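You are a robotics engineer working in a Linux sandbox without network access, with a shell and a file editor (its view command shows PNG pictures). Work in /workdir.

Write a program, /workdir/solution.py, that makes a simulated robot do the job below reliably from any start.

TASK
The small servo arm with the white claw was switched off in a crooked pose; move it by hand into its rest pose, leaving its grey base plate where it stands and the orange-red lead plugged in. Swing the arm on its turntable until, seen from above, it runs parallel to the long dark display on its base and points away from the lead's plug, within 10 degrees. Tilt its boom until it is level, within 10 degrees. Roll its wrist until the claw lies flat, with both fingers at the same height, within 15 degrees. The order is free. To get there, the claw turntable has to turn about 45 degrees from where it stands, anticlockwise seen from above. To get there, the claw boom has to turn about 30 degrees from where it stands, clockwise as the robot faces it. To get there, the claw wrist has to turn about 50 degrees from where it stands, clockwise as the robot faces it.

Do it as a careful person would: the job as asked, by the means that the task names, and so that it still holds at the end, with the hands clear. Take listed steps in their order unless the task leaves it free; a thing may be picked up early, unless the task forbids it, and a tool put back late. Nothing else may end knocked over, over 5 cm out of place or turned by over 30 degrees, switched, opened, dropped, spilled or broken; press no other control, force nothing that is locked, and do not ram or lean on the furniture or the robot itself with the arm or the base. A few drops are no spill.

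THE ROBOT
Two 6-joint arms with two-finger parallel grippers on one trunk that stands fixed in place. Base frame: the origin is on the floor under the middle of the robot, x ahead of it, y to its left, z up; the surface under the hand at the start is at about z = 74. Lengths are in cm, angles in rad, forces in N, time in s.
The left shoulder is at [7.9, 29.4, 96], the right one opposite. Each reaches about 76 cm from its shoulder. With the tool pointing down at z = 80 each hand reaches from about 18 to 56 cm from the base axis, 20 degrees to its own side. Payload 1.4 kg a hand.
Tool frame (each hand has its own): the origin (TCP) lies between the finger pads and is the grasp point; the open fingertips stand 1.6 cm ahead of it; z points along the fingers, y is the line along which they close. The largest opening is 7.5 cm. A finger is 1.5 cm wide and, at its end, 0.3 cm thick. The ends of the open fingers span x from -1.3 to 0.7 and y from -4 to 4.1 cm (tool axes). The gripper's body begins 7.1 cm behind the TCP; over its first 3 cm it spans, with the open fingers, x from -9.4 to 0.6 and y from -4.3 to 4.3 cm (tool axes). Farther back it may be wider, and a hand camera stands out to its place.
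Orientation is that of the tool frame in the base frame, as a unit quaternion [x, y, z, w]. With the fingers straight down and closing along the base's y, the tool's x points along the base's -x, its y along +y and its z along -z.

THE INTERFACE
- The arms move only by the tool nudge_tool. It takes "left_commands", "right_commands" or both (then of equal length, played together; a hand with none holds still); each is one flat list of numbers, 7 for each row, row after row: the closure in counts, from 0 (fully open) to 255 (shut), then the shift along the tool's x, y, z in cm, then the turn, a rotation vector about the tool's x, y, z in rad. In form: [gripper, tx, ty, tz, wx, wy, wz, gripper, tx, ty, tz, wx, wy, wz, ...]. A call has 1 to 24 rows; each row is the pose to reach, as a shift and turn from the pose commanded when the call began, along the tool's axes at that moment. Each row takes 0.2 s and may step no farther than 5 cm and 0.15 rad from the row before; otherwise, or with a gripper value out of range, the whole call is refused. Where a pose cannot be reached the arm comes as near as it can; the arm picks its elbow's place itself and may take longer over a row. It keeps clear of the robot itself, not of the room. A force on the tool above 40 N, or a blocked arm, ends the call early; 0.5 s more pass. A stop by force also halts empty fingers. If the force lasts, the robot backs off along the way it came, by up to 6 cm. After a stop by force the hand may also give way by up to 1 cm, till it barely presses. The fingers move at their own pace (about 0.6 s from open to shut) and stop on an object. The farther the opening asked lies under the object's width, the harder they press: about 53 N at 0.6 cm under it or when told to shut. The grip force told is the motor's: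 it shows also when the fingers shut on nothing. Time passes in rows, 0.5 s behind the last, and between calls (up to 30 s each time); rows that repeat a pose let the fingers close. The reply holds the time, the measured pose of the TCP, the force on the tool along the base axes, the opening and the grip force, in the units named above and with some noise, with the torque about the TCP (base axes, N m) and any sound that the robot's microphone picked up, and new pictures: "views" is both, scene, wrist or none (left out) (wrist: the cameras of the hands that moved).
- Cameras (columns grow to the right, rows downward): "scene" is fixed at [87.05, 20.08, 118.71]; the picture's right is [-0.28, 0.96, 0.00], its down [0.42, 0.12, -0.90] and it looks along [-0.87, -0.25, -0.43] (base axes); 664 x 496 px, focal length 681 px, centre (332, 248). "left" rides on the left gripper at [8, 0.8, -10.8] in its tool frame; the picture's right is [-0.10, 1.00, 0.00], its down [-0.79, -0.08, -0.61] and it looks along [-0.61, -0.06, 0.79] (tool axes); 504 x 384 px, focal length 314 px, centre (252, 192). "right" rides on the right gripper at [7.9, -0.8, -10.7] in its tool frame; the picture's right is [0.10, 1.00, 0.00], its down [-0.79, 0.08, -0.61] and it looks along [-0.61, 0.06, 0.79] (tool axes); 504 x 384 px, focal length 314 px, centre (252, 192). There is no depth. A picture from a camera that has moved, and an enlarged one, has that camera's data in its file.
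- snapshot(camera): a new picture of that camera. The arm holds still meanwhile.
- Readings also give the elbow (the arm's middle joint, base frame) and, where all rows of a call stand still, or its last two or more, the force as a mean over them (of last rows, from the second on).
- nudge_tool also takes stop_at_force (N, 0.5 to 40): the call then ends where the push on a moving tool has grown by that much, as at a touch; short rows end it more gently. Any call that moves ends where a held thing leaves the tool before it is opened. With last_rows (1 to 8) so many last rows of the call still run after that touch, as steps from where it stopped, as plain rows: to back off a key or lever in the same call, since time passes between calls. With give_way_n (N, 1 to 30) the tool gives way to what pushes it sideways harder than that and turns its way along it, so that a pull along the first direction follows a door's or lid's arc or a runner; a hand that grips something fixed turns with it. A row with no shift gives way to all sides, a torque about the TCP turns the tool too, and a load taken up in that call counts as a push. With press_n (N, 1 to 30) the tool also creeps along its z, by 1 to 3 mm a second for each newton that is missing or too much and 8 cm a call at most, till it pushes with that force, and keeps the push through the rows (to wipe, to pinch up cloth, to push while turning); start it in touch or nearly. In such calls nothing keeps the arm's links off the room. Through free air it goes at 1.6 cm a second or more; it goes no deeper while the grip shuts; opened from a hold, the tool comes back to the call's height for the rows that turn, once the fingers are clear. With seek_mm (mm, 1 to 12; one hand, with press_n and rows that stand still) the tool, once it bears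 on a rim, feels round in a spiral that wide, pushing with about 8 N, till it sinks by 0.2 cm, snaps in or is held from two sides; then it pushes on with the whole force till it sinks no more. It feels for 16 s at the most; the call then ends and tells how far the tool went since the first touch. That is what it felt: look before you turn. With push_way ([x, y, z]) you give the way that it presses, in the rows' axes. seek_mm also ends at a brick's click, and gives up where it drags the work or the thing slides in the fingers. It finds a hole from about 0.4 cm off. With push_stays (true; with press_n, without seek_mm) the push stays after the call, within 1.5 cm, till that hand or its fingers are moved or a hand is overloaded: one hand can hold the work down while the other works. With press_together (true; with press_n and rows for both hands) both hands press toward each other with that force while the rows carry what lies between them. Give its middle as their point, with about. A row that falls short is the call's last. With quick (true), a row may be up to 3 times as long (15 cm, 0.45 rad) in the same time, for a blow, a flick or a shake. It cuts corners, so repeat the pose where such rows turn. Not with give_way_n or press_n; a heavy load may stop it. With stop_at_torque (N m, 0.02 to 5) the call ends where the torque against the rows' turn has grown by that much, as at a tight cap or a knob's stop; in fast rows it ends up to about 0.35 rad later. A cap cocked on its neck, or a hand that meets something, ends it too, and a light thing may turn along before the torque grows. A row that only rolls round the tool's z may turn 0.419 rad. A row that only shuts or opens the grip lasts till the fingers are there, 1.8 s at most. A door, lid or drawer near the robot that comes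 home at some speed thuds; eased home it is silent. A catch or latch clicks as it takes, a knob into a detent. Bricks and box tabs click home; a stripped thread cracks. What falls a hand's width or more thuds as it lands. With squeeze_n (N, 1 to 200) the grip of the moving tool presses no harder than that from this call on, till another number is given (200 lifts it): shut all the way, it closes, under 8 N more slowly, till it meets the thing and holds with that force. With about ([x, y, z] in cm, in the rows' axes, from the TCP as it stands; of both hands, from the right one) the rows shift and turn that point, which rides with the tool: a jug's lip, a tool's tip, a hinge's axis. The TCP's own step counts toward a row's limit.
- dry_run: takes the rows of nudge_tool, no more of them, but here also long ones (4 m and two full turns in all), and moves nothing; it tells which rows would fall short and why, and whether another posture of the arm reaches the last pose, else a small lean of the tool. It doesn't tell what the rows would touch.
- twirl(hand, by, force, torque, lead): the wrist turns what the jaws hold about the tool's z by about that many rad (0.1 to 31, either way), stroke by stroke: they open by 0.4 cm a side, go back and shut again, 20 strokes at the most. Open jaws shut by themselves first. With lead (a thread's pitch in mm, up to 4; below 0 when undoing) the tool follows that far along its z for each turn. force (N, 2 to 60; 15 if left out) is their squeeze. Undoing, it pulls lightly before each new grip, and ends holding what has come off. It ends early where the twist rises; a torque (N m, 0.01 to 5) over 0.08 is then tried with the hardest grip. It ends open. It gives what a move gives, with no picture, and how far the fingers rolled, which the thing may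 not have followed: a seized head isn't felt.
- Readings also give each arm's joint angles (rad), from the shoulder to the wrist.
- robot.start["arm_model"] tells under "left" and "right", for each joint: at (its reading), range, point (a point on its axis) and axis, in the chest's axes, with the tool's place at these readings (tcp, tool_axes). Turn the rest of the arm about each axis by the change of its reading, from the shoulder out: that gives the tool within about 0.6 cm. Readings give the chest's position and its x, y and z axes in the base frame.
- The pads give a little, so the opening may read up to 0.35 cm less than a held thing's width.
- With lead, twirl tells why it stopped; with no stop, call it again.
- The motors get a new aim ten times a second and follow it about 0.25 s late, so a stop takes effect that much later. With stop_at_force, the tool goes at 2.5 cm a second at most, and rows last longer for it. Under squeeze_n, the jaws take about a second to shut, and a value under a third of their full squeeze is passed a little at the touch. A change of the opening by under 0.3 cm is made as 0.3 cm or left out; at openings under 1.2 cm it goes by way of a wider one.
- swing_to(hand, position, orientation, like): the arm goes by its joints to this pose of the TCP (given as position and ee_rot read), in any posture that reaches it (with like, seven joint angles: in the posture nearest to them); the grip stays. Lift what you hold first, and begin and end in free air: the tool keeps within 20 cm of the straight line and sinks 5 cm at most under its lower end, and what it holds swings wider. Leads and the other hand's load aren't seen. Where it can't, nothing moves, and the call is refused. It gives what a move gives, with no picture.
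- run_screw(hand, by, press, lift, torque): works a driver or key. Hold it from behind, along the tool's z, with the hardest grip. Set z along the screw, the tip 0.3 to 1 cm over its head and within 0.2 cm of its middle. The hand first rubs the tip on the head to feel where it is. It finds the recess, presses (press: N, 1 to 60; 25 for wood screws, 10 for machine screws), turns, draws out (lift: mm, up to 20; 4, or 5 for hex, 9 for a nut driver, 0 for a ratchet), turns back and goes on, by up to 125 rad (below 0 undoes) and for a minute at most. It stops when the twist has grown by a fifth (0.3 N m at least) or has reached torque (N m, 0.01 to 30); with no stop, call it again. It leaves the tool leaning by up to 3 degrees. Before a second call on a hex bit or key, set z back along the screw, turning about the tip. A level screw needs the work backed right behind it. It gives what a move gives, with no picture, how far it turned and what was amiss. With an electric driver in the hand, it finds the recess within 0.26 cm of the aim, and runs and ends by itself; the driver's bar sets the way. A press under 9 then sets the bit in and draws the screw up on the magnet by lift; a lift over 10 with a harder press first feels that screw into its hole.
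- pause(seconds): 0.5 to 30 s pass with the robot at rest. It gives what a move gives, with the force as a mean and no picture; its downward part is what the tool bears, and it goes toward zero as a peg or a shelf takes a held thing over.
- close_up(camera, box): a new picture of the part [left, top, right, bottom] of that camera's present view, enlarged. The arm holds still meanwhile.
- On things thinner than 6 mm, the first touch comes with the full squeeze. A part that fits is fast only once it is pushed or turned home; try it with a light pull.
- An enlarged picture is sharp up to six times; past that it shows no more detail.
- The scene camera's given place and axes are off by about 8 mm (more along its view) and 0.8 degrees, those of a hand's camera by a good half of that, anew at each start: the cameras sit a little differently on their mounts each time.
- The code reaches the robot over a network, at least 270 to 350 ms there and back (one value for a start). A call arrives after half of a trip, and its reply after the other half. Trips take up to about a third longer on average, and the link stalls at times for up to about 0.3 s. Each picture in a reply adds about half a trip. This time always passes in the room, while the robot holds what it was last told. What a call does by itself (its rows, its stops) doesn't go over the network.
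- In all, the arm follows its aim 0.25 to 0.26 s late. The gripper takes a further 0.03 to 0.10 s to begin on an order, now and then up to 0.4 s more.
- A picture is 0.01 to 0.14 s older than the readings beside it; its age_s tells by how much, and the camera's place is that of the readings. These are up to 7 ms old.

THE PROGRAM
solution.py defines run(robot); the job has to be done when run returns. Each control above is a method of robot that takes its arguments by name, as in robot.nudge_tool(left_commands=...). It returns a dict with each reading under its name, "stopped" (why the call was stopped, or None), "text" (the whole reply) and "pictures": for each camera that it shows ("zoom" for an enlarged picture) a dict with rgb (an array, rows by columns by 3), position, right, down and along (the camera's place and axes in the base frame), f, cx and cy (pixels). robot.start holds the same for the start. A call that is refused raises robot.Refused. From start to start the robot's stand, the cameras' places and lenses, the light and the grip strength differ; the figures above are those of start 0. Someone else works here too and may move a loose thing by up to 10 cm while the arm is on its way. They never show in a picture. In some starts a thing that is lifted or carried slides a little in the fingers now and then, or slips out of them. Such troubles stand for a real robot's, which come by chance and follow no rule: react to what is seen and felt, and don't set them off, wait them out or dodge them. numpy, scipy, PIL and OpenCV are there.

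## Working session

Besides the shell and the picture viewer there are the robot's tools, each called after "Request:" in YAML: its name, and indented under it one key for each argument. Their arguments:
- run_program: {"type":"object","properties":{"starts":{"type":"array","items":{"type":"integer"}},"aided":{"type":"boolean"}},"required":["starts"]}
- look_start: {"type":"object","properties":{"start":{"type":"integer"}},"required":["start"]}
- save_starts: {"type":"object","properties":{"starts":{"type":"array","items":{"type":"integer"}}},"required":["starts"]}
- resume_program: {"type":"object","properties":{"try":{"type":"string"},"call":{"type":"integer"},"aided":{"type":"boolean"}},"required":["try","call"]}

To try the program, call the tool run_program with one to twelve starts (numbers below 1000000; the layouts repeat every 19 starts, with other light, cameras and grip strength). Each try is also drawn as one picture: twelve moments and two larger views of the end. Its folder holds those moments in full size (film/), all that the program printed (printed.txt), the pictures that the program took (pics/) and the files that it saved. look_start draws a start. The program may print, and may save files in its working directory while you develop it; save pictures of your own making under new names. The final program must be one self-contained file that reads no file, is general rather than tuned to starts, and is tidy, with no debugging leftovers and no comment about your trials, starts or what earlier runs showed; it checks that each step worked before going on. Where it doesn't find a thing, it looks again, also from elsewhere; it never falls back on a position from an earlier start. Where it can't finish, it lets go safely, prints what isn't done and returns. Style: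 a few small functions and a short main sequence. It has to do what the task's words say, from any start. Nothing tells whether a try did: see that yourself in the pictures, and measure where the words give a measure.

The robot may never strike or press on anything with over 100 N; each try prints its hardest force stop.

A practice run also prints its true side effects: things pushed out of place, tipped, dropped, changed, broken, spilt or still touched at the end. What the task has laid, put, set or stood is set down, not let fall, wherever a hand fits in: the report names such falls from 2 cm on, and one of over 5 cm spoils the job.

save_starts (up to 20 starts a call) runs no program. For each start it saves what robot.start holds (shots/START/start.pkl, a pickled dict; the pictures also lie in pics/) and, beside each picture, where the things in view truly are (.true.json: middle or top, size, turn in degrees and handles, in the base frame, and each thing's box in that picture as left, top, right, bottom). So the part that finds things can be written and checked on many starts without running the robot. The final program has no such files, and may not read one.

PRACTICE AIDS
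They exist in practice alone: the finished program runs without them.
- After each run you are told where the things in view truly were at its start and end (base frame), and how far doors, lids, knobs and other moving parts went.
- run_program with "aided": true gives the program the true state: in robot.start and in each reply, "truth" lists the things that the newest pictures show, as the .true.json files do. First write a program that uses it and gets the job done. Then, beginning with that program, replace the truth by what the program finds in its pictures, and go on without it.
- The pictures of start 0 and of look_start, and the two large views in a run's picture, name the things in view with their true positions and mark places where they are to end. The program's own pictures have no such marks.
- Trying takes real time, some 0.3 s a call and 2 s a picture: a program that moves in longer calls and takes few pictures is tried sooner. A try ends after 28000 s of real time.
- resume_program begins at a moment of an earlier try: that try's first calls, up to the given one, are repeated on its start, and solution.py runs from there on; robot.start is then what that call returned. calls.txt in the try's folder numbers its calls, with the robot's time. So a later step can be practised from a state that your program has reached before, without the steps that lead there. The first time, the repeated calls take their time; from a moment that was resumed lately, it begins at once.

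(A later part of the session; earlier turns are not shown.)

Request:
run_program:
  starts: [100,101,102,103,104,105]

```text
start 100: the program ran to its end; ended at 58 s after 39 calls; force stops 0; side effects: none; picture: runs/016_start100/film.png
truly, at the start (base frame, cm): claw turntable middle [49.7, 5.2, 81.5], turned to -45.0 degrees (shut -75.0, open 75.0); claw boom middle [46.5, 2.8, 84.9], turned to 29.9 degrees (shut -25.0, open 50.0); claw wrist middle [43.8, -1.9, 86.6], turned to 50.0 degrees (shut -75.0, open 75.0); claw finger middle [40.0, -3.0, 88.3], turned to 17.5 degrees (shut 0.0, open 35.0); claw thumb middle [42.9, -3.7, 91.0], turned to 17.5 degrees (shut 0.0, open 35.0); servo claw rig middle [50.0, 5.0, 76.5], turned -90.0 degrees; pan knob middle [52.4, 36.9, 76.9], turned to 0.0 degrees (shut -150.0, open 150.0); servo lead rig plug middle [52.1, 10.2, 76.2], turned -90.0 degrees; roll knob middle [54.4, 34.4, 76.9], turned to -0.0 degrees (shut -150.0, open 150.0); crocodile clip middle [60.0, 41.2, 80.0], turned -142.0 degrees; roll wire middle [60.3, 41.6, 79.3]; pan wire middle [60.5, 41.5, 79.4]; tilt knob middle [56.4, 31.9, 76.9], turned to -50.0 degrees (shut -150.0, open 150.0); knob board middle [57.2, 33.7, 76.0], turned -52.0 degrees; claw wire middle [61.6, 39.4, 79.8]; claw knob middle [58.3, 29.4, 76.9], turned to 0.0 degrees (shut -150.0, open 150.0)
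truly, at the end (base frame, cm): claw turntable middle [49.6, 5.0, 81.5], turned to 0.8 degrees (shut -75.0, open 75.0); claw boom middle [49.1, 0.3, 82.7], turned to 0.9 degrees (shut -25.0, open 50.0); claw wrist middle [49.5, -5.0, 81.6], turned to 0.3 degrees (shut -75.0, open 75.0); claw finger middle [48.2, -8.9, 83.0], turned to 17.5 degrees (shut 0.0, open 35.0); claw thumb middle [52.2, -8.8, 83.1], turned to 17.5 degrees (shut 0.0, open 35.0); pan knob middle [52.4, 36.9, 76.9], turned to 0.0 degrees (shut -150.0, open 150.0); roll knob middle [54.4, 34.4, 76.9], turned to -0.0 degrees (shut -150.0, open 150.0); servo lead rig plug middle [52.1, 10.2, 76.2], turned -90.0 degrees; tilt knob middle [56.4, 31.9, 76.9], turned to -50.0 degrees (shut -150.0, open 150.0); claw knob middle [58.3, 29.4, 76.9], turned to 0.0 degrees (shut -150.0, open 150.0); knob board middle [57.2, 33.7, 76.0], turned -52.0 degrees; servo claw rig middle [50.0, 5.0, 76.5], turned -90.0 degrees; crocodile clip middle [60.0, 41.2, 80.0], turned -142.0 degrees; claw wire middle [61.6, 39.4, 79.8]; roll wire middle [60.3, 41.6, 79.3]; pan wire middle [60.5, 41.5, 79.4]
truly, parts that move: claw turntable turns from -75 (shut) to 75 (open) degrees: -45 at the start, -46.2 to 0.8 on the way, 0.8 at the end; claw boom turns from -25 (shut) to 50 (open) degrees: 29.9 at the start, 0.9 to 29.9 on the way, 0.9 at the end; claw wrist turns from -75 (shut) to 75 (open) degrees: 50 at the start, 0.3 to 50 on the way, 0.3 at the end; claw finger turns from 0 (shut) to 35 (open) degrees: 17.5 at the start, 17.5 to 17.5 on the way, 17.5 at the end; claw thumb turns from 0 (shut) to 35 (open) degrees: 17.5 at the start, 17.5 to 17.5 on the way, 17.5 at the end; pan knob turns from -150 (shut) to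 150 (open) degrees: 0 at the start, 0 to 0 on the way, 0 at the end; roll knob turns from -150 (shut) to 150 (open) degrees: -0 at the start, -0 to -0 on the way, -0 at the end; tilt knob turns from -150 (shut) to 150 (open) degrees: -50 at the start, -50 to -50 on the way, -50 at the end
Done: the turntable is 0.9 degrees from rest.
Done: the boom is 1.0 degrees from rest.
Done: the wrist is 0.5 degrees from rest.

start 101: the program ran to its end; ended at 74 s after 53 calls; force stops 0; side effects: none; picture: runs/016_start101/film.png
truly, at the start (base frame, cm): claw turntable middle [44.7, 5.3, 81.5], turned to -45.0 degrees (shut -75.0, open 75.0); claw boom middle [41.5, 2.8, 84.9], turned to 29.9 degrees (shut -25.0, open 50.0); claw wrist middle [38.8, -1.9, 86.6], turned to 50.0 degrees (shut -75.0, open 75.0); claw thumb middle [37.9, -3.7, 91.0], turned to 17.5 degrees (shut 0.0, open 35.0); claw finger middle [35.0, -2.9, 88.3], turned to 17.5 degrees (shut 0.0, open 35.0); servo lead rig plug middle [47.1, 10.2, 76.2], turned -90.0 degrees; servo claw rig middle [45.0, 5.0, 76.5], turned -90.0 degrees; tilt knob middle [51.3, 31.9, 76.9], turned to -50.0 degrees (shut -150.0, open 150.0); roll knob middle [49.4, 34.4, 76.9], turned to -0.0 degrees (shut -150.0, open 150.0); pan knob middle [47.4, 36.9, 76.9], turned to 0.0 degrees (shut -150.0, open 150.0); knob board middle [52.2, 33.7, 76.0], turned -52.0 degrees; servo lead middle [60.1, 26.6, 76.0]; claw wire middle [56.6, 39.4, 79.8]; crocodile clip middle [55.0, 41.2, 80.0], turned -142.0 degrees; roll wire middle [55.3, 41.6, 79.3]; pan wire middle [55.5, 41.5, 79.4]
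truly, at the end (base frame, cm): claw turntable middle [44.6, 5.0, 81.5], turned to 0.3 degrees (shut -75.0, open 75.0); claw boom middle [44.1, 0.3, 82.4], turned to -2.5 degrees (shut -25.0, open 50.0); claw wrist middle [44.4, -5.0, 81.1], turned to -1.1 degrees (shut -75.0, open 75.0); claw finger middle [43.1, -8.9, 82.3], turned to 17.5 degrees (shut 0.0, open 35.0); claw thumb middle [47.1, -8.9, 82.2], turned to 17.5 degrees (shut 0.0, open 35.0); servo lead rig plug middle [47.1, 10.2, 76.2], turned -90.0 degrees; knob board middle [52.2, 33.7, 76.0], turned -52.0 degrees; servo claw rig middle [45.0, 5.0, 76.5], turned -90.0 degrees; crocodile clip middle [55.0, 41.2, 80.0], turned -142.0 degrees; claw wire middle [56.6, 39.4, 79.8]; pan wire middle [55.5, 41.5, 79.4]; crocodile clip middle [60.8, 33.8, 79.3], turned -142.0 degrees; tilt wire middle [59.9, 38.0, 80.1]; servo lead middle [60.1, 26.6, 76.0]; weight disc middle [59.8, 41.3, 76.8], turned -102.0 degrees; test cube middle [65.0, -28.5, 74.8], turned -78.0 degrees
truly, parts that move: claw turntable turns from -75 (shut) to 75 (open) degrees: -45 at the start, -45 to 0.3 on the way, 0.3 at the end; claw boom turns from -25 (shut) to 50 (open) degrees: 29.9 at the start, -3.6 to 29.9 on the way, -2.5 at the end; claw wrist turns from -75 (shut) to 75 (open) degrees: 50 at the start, -3.2 to 50 on the way, -1.1 at the end; claw thumb turns from 0 (shut) to 35 (open) degrees: 17.5 at the start, 17.5 to 17.5 on the way, 17.5 at the end; claw finger turns from 0 (shut) to 35 (open) degrees: 17.5 at the start, 17.5 to 17.5 on the way, 17.5 at the end; tilt knob turns from -150 (shut) to 150 (open) degrees: -50 at the start, -50 to -50 on the way, -50 at the end; roll knob turns from -150 (shut) to 150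 (open) degrees: -0 at the start, -0 to -0 on the way, -0 at the end; pan knob turns from -150 (shut) to 150 (open) degrees: 0 at the start, 0 to 0 on the way, 0 at the end
Done: the turntable is 0.4 degrees from rest.
Done: the boom is 2.3 degrees from rest.
Done: the wrist is 1.0 degrees from rest.

start 102: the program ran to its end; ended at 61 s after 39 calls; force stops 0; side effects: none; picture: runs/016_start102/film.png
truly, at the start (base frame, cm): claw turntable middle [49.7, 0.2, 81.5], turned to -45.0 degrees (shut -75.0, open 75.0); claw boom middle [46.5, -2.2, 84.9], turned to 29.9 degrees (shut -25.0, open 50.0); claw wrist middle [43.8, -6.9, 86.6], turned to 50.0 degrees (shut -75.0, open 75.0); claw finger middle [40.0, -8.0, 88.3], turned to 17.5 degrees (shut 0.0, open 35.0); claw thumb middle [42.9, -8.7, 91.0], turned to 17.5 degrees (shut 0.0, open 35.0); servo claw rig middle [50.0, 0.0, 76.5], turned -90.0 degrees; pan knob middle [52.4, 31.9, 76.9], turned to 0.0 degrees (shut -150.0, open 150.0); claw knob middle [58.3, 24.4, 76.9], turned to 0.0 degrees (shut -150.0, open 150.0); knob board middle [57.2, 28.7, 76.0], turned -52.0 degrees
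truly, at the end (base frame, cm): claw turntable middle [49.6, 0.0, 81.5], turned to -1.3 degrees (shut -75.0, open 75.0); claw boom middle [49.0, -4.6, 82.5], turned to -1.3 degrees (shut -25.0, open 50.0); claw wrist middle [49.1, -10.0, 81.3], turned to -2.2 degrees (shut -75.0, open 75.0); claw finger middle [47.7, -13.8, 82.6], turned to 17.5 degrees (shut 0.0, open 35.0); claw thumb middle [51.7, -13.9, 82.4], turned to 17.5 degrees (shut 0.0, open 35.0); tilt knob middle [56.3, 26.9, 76.9], turned to -50.0 degrees (shut -150.0, open 150.0); knob board middle [57.2, 28.7, 76.0], turned -52.0 degrees; claw knob middle [58.3, 24.4, 76.9], turned to 0.0 degrees (shut -150.0, open 150.0); crocodile clip middle [60.0, 36.2, 80.0], turned -142.0 degrees; servo lead rig plug middle [52.1, 5.2, 76.2], turned -90.0 degrees; claw wire middle [61.6, 34.4, 79.8]; pan wire middle [60.5, 36.5, 79.4]; servo claw rig middle [50.0, 0.0, 76.5], turned -90.0 degrees; tilt wire middle [64.9, 33.0, 80.1]; crocodile clip middle [65.9, 28.8, 79.3], turned -142.0 degrees; servo lead middle [65.1, 21.6, 76.0]
truly, parts that move: claw turntable turns from -75 (shut) to 75 (open) degrees: -45 at the start, -46.3 to -1.3 on the way, -1.3 at the end; claw boom turns from -25 (shut) to 50 (open) degrees: 29.9 at the start, -1.3 to 29.9 on the way, -1.3 at the end; claw wrist turns from -75 (shut) to 75 (open) degrees: 50 at the start, -2.2 to 50 on the way, -2.2 at the end; claw finger turns from 0 (shut) to 35 (open) degrees: 17.5 at the start, 17.5 to 17.5 on the way, 17.5 at the end; claw thumb turns from 0 (shut) to 35 (open) degrees: 17.5 at the start, 17.5 to 17.5 on the way, 17.5 at the end; pan knob turns from -150 (shut) to 150 (open) degrees: 0 at the start, 0 to 0 on the way, 0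 at the end; claw knob turns from -150 (shut) to 150 (open) degrees: 0 at the start, 0 to 0 on the way, 0 at the end; tilt knob turns from -150 (shut) to 150 (open) degrees: -50 at the start, -50 to -50 on the way, -50 at the end
Done: the turntable is 1.7 degrees from rest.
Done: the boom is 0.7 degrees from rest.
Done: the wrist is 1.9 degrees from rest.

start 103: the program ran to its end; ended at 70 s after 46 calls; force stops 0; side effects: none; picture: runs/016_start103/film.png
truly, at the start (base frame, cm): claw turntable middle [49.7, 5.3, 81.5], turned to -45.0 degrees (shut -75.0, open 75.0); claw boom middle [46.5, 2.8, 84.9], turned to 29.9 degrees (shut -25.0, open 50.0); claw wrist middle [43.8, -1.9, 86.6], turned to 50.0 degrees (shut -75.0, open 75.0); claw thumb middle [42.9, -3.7, 91.0], turned to 17.5 degrees (shut 0.0, open 35.0); claw finger middle [40.0, -2.9, 88.3], turned to 17.5 degrees (shut 0.0, open 35.0); servo claw rig middle [50.0, 5.0, 76.5], turned -90.0 degrees; servo lead rig plug middle [52.1, 10.2, 76.2], turned -90.0 degrees; pan knob middle [52.4, 36.9, 76.9], turned to 0.0 degrees (shut -150.0, open 150.0); knob board middle [57.2, 33.7, 76.0], turned -52.0 degrees; servo lead middle [65.1, 26.6, 76.0]; test cube middle [70.0, -28.5, 74.8], turned -78.0 degrees; pan wire middle [60.5, 41.5, 79.4]
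truly, at the end (base frame, cm): claw turntable middle [49.6, 5.0, 81.5], turned to 0.9 degrees (shut -75.0, open 75.0); claw boom middle [49.1, 0.3, 82.6], turned to -0.1 degrees (shut -25.0, open 50.0); claw wrist middle [49.5, -5.0, 81.5], turned to -0.9 degrees (shut -75.0, open 75.0); claw finger middle [48.3, -8.9, 82.8], turned to 17.5 degrees (shut 0.0, open 35.0); claw thumb middle [52.2, -8.8, 82.8], turned to 17.5 degrees (shut 0.0, open 35.0); servo lead rig plug middle [52.1, 10.2, 76.2], turned -90.0 degrees; knob board middle [57.2, 33.7, 76.0], turned -52.0 degrees; servo claw rig middle [50.0, 5.0, 76.5], turned -90.0 degrees; crocodile clip middle [60.0, 41.2, 80.0], turned -142.0 degrees; claw wire middle [61.6, 39.4, 79.8]; pan wire middle [60.5, 41.5, 79.4]; crocodile clip middle [65.8, 33.8, 79.3], turned -142.0 degrees; tilt wire middle [64.9, 38.0, 80.1]; servo lead middle [65.1, 26.6, 76.0]; weight disc middle [64.8, 41.3, 76.8], turned -102.0 degrees
truly, parts that move: claw turntable turns from -75 (shut) to 75 (open) degrees: -45 at the start, -45.7 to 0.9 on the way, 0.9 at the end; claw boom turns from -25 (shut) to 50 (open) degrees: 29.9 at the start, -0.1 to 29.9 on the way, -0.1 at the end; claw wrist turns from -75 (shut) to 75 (open) degrees: 50 at the start, -0.9 to 50 on the way, -0.9 at the end; claw thumb turns from 0 (shut) to 35 (open) degrees: 17.5 at the start, 17.5 to 17.5 on the way, 17.5 at the end; claw finger turns from 0 (shut) to 35 (open) degrees: 17.5 at the start, 17.5 to 17.5 on the way, 17.5 at the end; pan knob turns from -150 (shut) to 150 (open) degrees: 0 at the start, 0 to 0 on the way, 0 at the end; roll knob turns from -150 (shut) to 150 (open) degrees: -0 at the start, -0 to -0 on the way, -0 at the end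; tilt knob turns from -150 (shut) to 150 (open) degrees: -50 at the start, -50 to -50 on the way, -50 at the end
Done: the turntable is 0.4 degrees from rest.
Done: the boom is 0.3 degrees from rest.
Done: the wrist is 0.5 degrees from rest.

start 104: the program ran to its end; ended at 68 s after 46 calls; force stops 0; side effects: none; picture: runs/016_start104/film.png
truly, at the start (base frame, cm): claw turntable middle [44.7, 5.3, 81.5], turned to -45.0 degrees (shut -75.0, open 75.0); claw boom middle [41.5, 2.8, 84.9], turned to 29.9 degrees (shut -25.0, open 50.0); claw wrist middle [38.8, -1.9, 86.6], turned to 50.0 degrees (shut -75.0, open 75.0); claw thumb middle [37.9, -3.7, 91.0], turned to 17.5 degrees (shut 0.0, open 35.0); claw finger middle [35.0, -2.9, 88.3], turned to 17.5 degrees (shut 0.0, open 35.0); servo lead rig plug middle [47.1, 10.2, 76.2], turned -90.0 degrees; servo claw rig middle [45.0, 5.0, 76.5], turned -90.0 degrees; tilt knob middle [51.3, 31.9, 76.9], turned to -50.0 degrees (shut -150.0, open 150.0); roll knob middle [49.4, 34.4, 76.9], turned to -0.0 degrees (shut -150.0, open 150.0); pan knob middle [47.4, 36.9, 76.9], turned to 0.0 degrees (shut -150.0, open 150.0); knob board middle [52.2, 33.7, 76.0], turned -52.0 degrees; servo lead middle [60.1, 26.6, 76.0]; crocodile clip middle [55.0, 41.2, 80.0], turned -142.0 degrees; claw wire middle [56.6, 39.4, 79.8]; roll wire middle [55.3, 41.6, 79.3]; pan wire middle [55.5, 41.5, 79.4]
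truly, at the end (base frame, cm): claw turntable middle [44.6, 5.0, 81.5], turned to -0.2 degrees (shut -75.0, open 75.0); claw boom middle [44.1, 0.3, 82.6], turned to -0.3 degrees (shut -25.0, open 50.0); claw wrist middle [44.3, -5.0, 81.4], turned to -1.0 degrees (shut -75.0, open 75.0); claw finger middle [43.0, -8.9, 82.8], turned to 17.5 degrees (shut 0.0, open 35.0); claw thumb middle [46.9, -8.9, 82.7], turned to 17.5 degrees (shut 0.0, open 35.0); servo lead rig plug middle [47.1, 10.2, 76.2], turned -90.0 degrees; knob board middle [52.2, 33.7, 76.0], turned -52.0 degrees; servo claw rig middle [45.0, 5.0, 76.5], turned -90.0 degrees; crocodile clip middle [55.0, 41.2, 80.0], turned -142.0 degrees; claw wire middle [56.6, 39.4, 79.8]; pan wire middle [55.5, 41.5, 79.4]; crocodile clip middle [60.8, 33.8, 79.3], turned -142.0 degrees; tilt wire middle [59.9, 38.0, 80.1]; servo lead middle [60.1, 26.6, 76.0]; weight disc middle [59.8, 41.3, 76.8], turned -102.0 degrees; breadboard middle [63.4, 42.1, 80.6], turned -142.0 degrees
truly, parts that move: claw turntable turns from -75 (shut) to 75 (open) degrees: -45 at the start, -46 to -0.2 on the way, -0.2 at the end; claw boom turns from -25 (shut) to 50 (open) degrees: 29.9 at the start, -0.3 to 29.9 on the way, -0.3 at the end; claw wrist turns from -75 (shut) to 75 (open) degrees: 50 at the start, -4.1 to 50 on the way, -1 at the end; claw thumb turns from 0 (shut) to 35 (open) degrees: 17.5 at the start, 17.5 to 17.5 on the way, 17.5 at the end; claw finger turns from 0 (shut) to 35 (open) degrees: 17.5 at the start, 17.5 to 17.5 on the way, 17.5 at the end; tilt knob turns from -150 (shut) to 150 (open) degrees: -50 at the start, -50 to -50 on the way, -50 at the end; roll knob turns from -150 (shut) to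 150 (open) degrees: -0 at the start, -0 to -0 on the way, -0 at the end; pan knob turns from -150 (shut) to 150 (open) degrees: 0 at the start, 0 to 0 on the way, 0 at the end
Done: the turntable is 0.2 degrees from rest.
Done: the boom is 0.6 degrees from rest.
Done: the wrist is 0.4 degrees from rest.

start 105: the program ran to its end; ended at 72 s after 48 calls; force stops 0; side effects: none; picture: runs/016_start105/film.png
truly, at the start (base frame, cm): claw turntable middle [49.7, 0.2, 81.5], turned to -45.0 degrees (shut -75.0, open 75.0); claw boom middle [46.5, -2.2, 84.9], turned to 29.9 degrees (shut -25.0, open 50.0); claw wrist middle [43.8, -6.9, 86.6], turned to 50.0 degrees (shut -75.0, open 75.0); claw thumb middle [42.9, -8.7, 91.0], turned to 17.5 degrees (shut 0.0, open 35.0); claw finger middle [40.0, -8.0, 88.3], turned to 17.5 degrees (shut 0.0, open 35.0); servo claw rig middle [50.0, 0.0, 76.5], turned -90.0 degrees; pan knob middle [52.4, 31.9, 76.9], turned to 0.0 degrees (shut -150.0, open 150.0); servo lead rig plug middle [52.1, 5.2, 76.2], turned -90.0 degrees; roll knob middle [54.4, 29.4, 76.9], turned to -0.0 degrees (shut -150.0, open 150.0); crocodile clip middle [60.0, 36.2, 80.0], turned -142.0 degrees; roll wire middle [60.3, 36.6, 79.3]; pan wire middle [60.5, 36.5, 79.4]; claw wire middle [61.6, 34.4, 79.8]; tilt knob middle [56.3, 26.9, 76.9], turned to -50.0 degrees (shut -150.0, open 150.0); knob board middle [57.2, 28.7, 76.0], turned -52.0 degrees; claw knob middle [58.3, 24.4, 76.9], turned to 0.0 degrees (shut -150.0, open 150.0)
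truly, at the end (base frame, cm): claw turntable middle [49.6, 0.0, 81.5], turned to 0.0 degrees (shut -75.0, open 75.0); claw boom middle [49.1, -4.7, 82.5], turned to -1.0 degrees (shut -25.0, open 50.0); claw wrist middle [49.4, -10.0, 81.3], turned to -1.8 degrees (shut -75.0, open 75.0); claw finger middle [48.0, -13.9, 82.7], turned to 17.5 degrees (shut 0.0, open 35.0); claw thumb middle [52.0, -13.9, 82.5], turned to 17.5 degrees (shut 0.0, open 35.0); pan knob middle [52.4, 31.9, 76.9], turned to 0.0 degrees (shut -150.0, open 150.0); roll knob middle [54.4, 29.4, 76.9], turned to -0.0 degrees (shut -150.0, open 150.0); tilt knob middle [56.3, 26.9, 76.9], turned to -50.0 degrees (shut -150.0, open 150.0); knob board middle [57.2, 28.7, 76.0], turned -52.0 degrees; claw knob middle [58.3, 24.4, 76.9], turned to 0.0 degrees (shut -150.0, open 150.0); crocodile clip middle [60.0, 36.2, 80.0], turned -142.0 degrees; servo lead rig plug middle [52.1, 5.2, 76.2], turned -90.0 degrees; claw wire middle [61.6, 34.4, 79.8]; pan wire middle [60.5, 36.5, 79.4]; servo claw rig middle [50.0, 0.0, 76.5], turned -90.0 degrees; tilt wire middle [64.9, 33.0, 80.1]
truly, parts that move: claw turntable turns from -75 (shut) to 75 (open) degrees: -45 at the start, -45.4 to -0 on the way, 0 at the end; claw boom turns from -25 (shut) to 50 (open) degrees: 29.9 at the start, -1 to 29.9 on the way, -1 at the end; claw wrist turns from -75 (shut) to 75 (open) degrees: 50 at the start, -5 to 50 on the way, -1.8 at the end; claw thumb turns from 0 (shut) to 35 (open) degrees: 17.5 at the start, 17.5 to 17.5 on the way, 17.5 at the end; claw finger turns from 0 (shut) to 35 (open) degrees: 17.5 at the start, 17.5 to 17.5 on the way, 17.5 at the end; pan knob turns from -150 (shut) to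 150 (open) degrees: 0 at the start, 0 to 0 on the way, 0 at the end; roll knob turns from -150 (shut) to 150 (open) degrees: -0 at the start, -0 to -0 on the way, -0 at the end; tilt knob turns from -150 (shut) to 150 (open) degrees: -50 at the start, -50 to -50 on the way, -50 at the end
Done: the turntable is 0.1 degrees from rest.
Done: the boom is 0.6 degrees from rest.
Done: the wrist is 1.5 degrees from rest.
```

View /workdir/runs/016_start101/film.png

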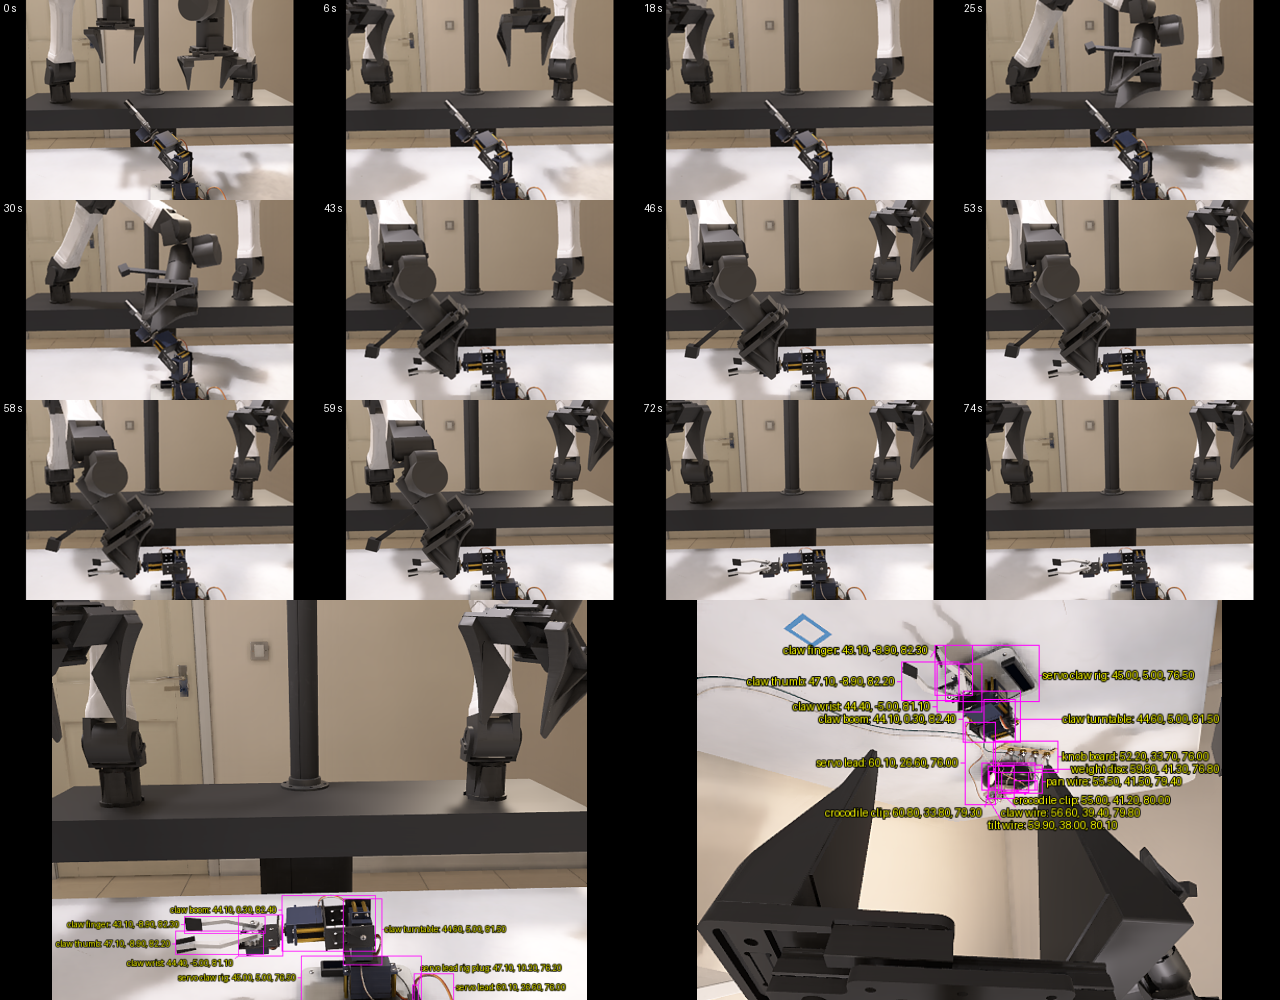

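```bash
cd /workdir/runs; cut -c1-150 016_start101/calls.txt; cat 016_start101/printed.txt; ls 016_start101
```

```text
1 1.7 s nudge_tool
2 3.6 s nudge_tool
3 6.2 s nudge_tool
4 8.9 s nudge_tool
5 9.3 s snapshot
6 9.8 s snapshot
7 10.3 s snapshot
8 14.0 s close_up
9 14.5 s close_up
10 15.0 s close_up
11 18.5 s nudge_tool
12 21.6 s nudge_tool
13 21.9 s snapshot
14 24.9 s nudge_tool
15 25.3 s snapshot
16 27.7 s nudge_tool
17 28.1 s snapshot
18 30.1 s nudge_tool
19 30.4 s snapshot
20 32.2 s nudge_tool
21 32.6 s snapshot
22 37.2 s nudge_tool
23 42.6 s nudge_tool
24 45.5 s nudge_tool
25 45.9 s snapshot
26 46.4 s snapshot
27 47.0 s close_up
28 47.5 s close_up
29 48.0 s snapshot
30 50.6 s nudge_tool
31 51.9 s nudge_tool
32 52.2 s snapshot
33 52.8 s snapshot
34 53.3 s close_up
35 53.9 s close_up
36 54.4 s snapshot
37 57.1 s nudge_tool
38 58.3 s nudge_tool
39 58.7 s snapshot
40 59.2 s snapshot
41 59.8 s close_up
42 60.3 s close_up
43 60.9 s snapshot
44 63.7 s nudge_tool
45 66.7 s nudge_tool
46 69.0 s nudge_tool
47 70.3 s nudge_tool
48 70.6 s snapshot
49 71.2 s snapshot
50 71.7 s snapshot
51 72.7 s close_up
52 73.2 s close_up
53 73.7 s close_up
Done: the turntable is 0.4 degrees from rest.
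Done: the boom is 2.3 degrees from rest.
Done: the wrist is 1.0 degrees from rest.
calls.txt
film
film.png
pics
printed.txt
solution.py
```

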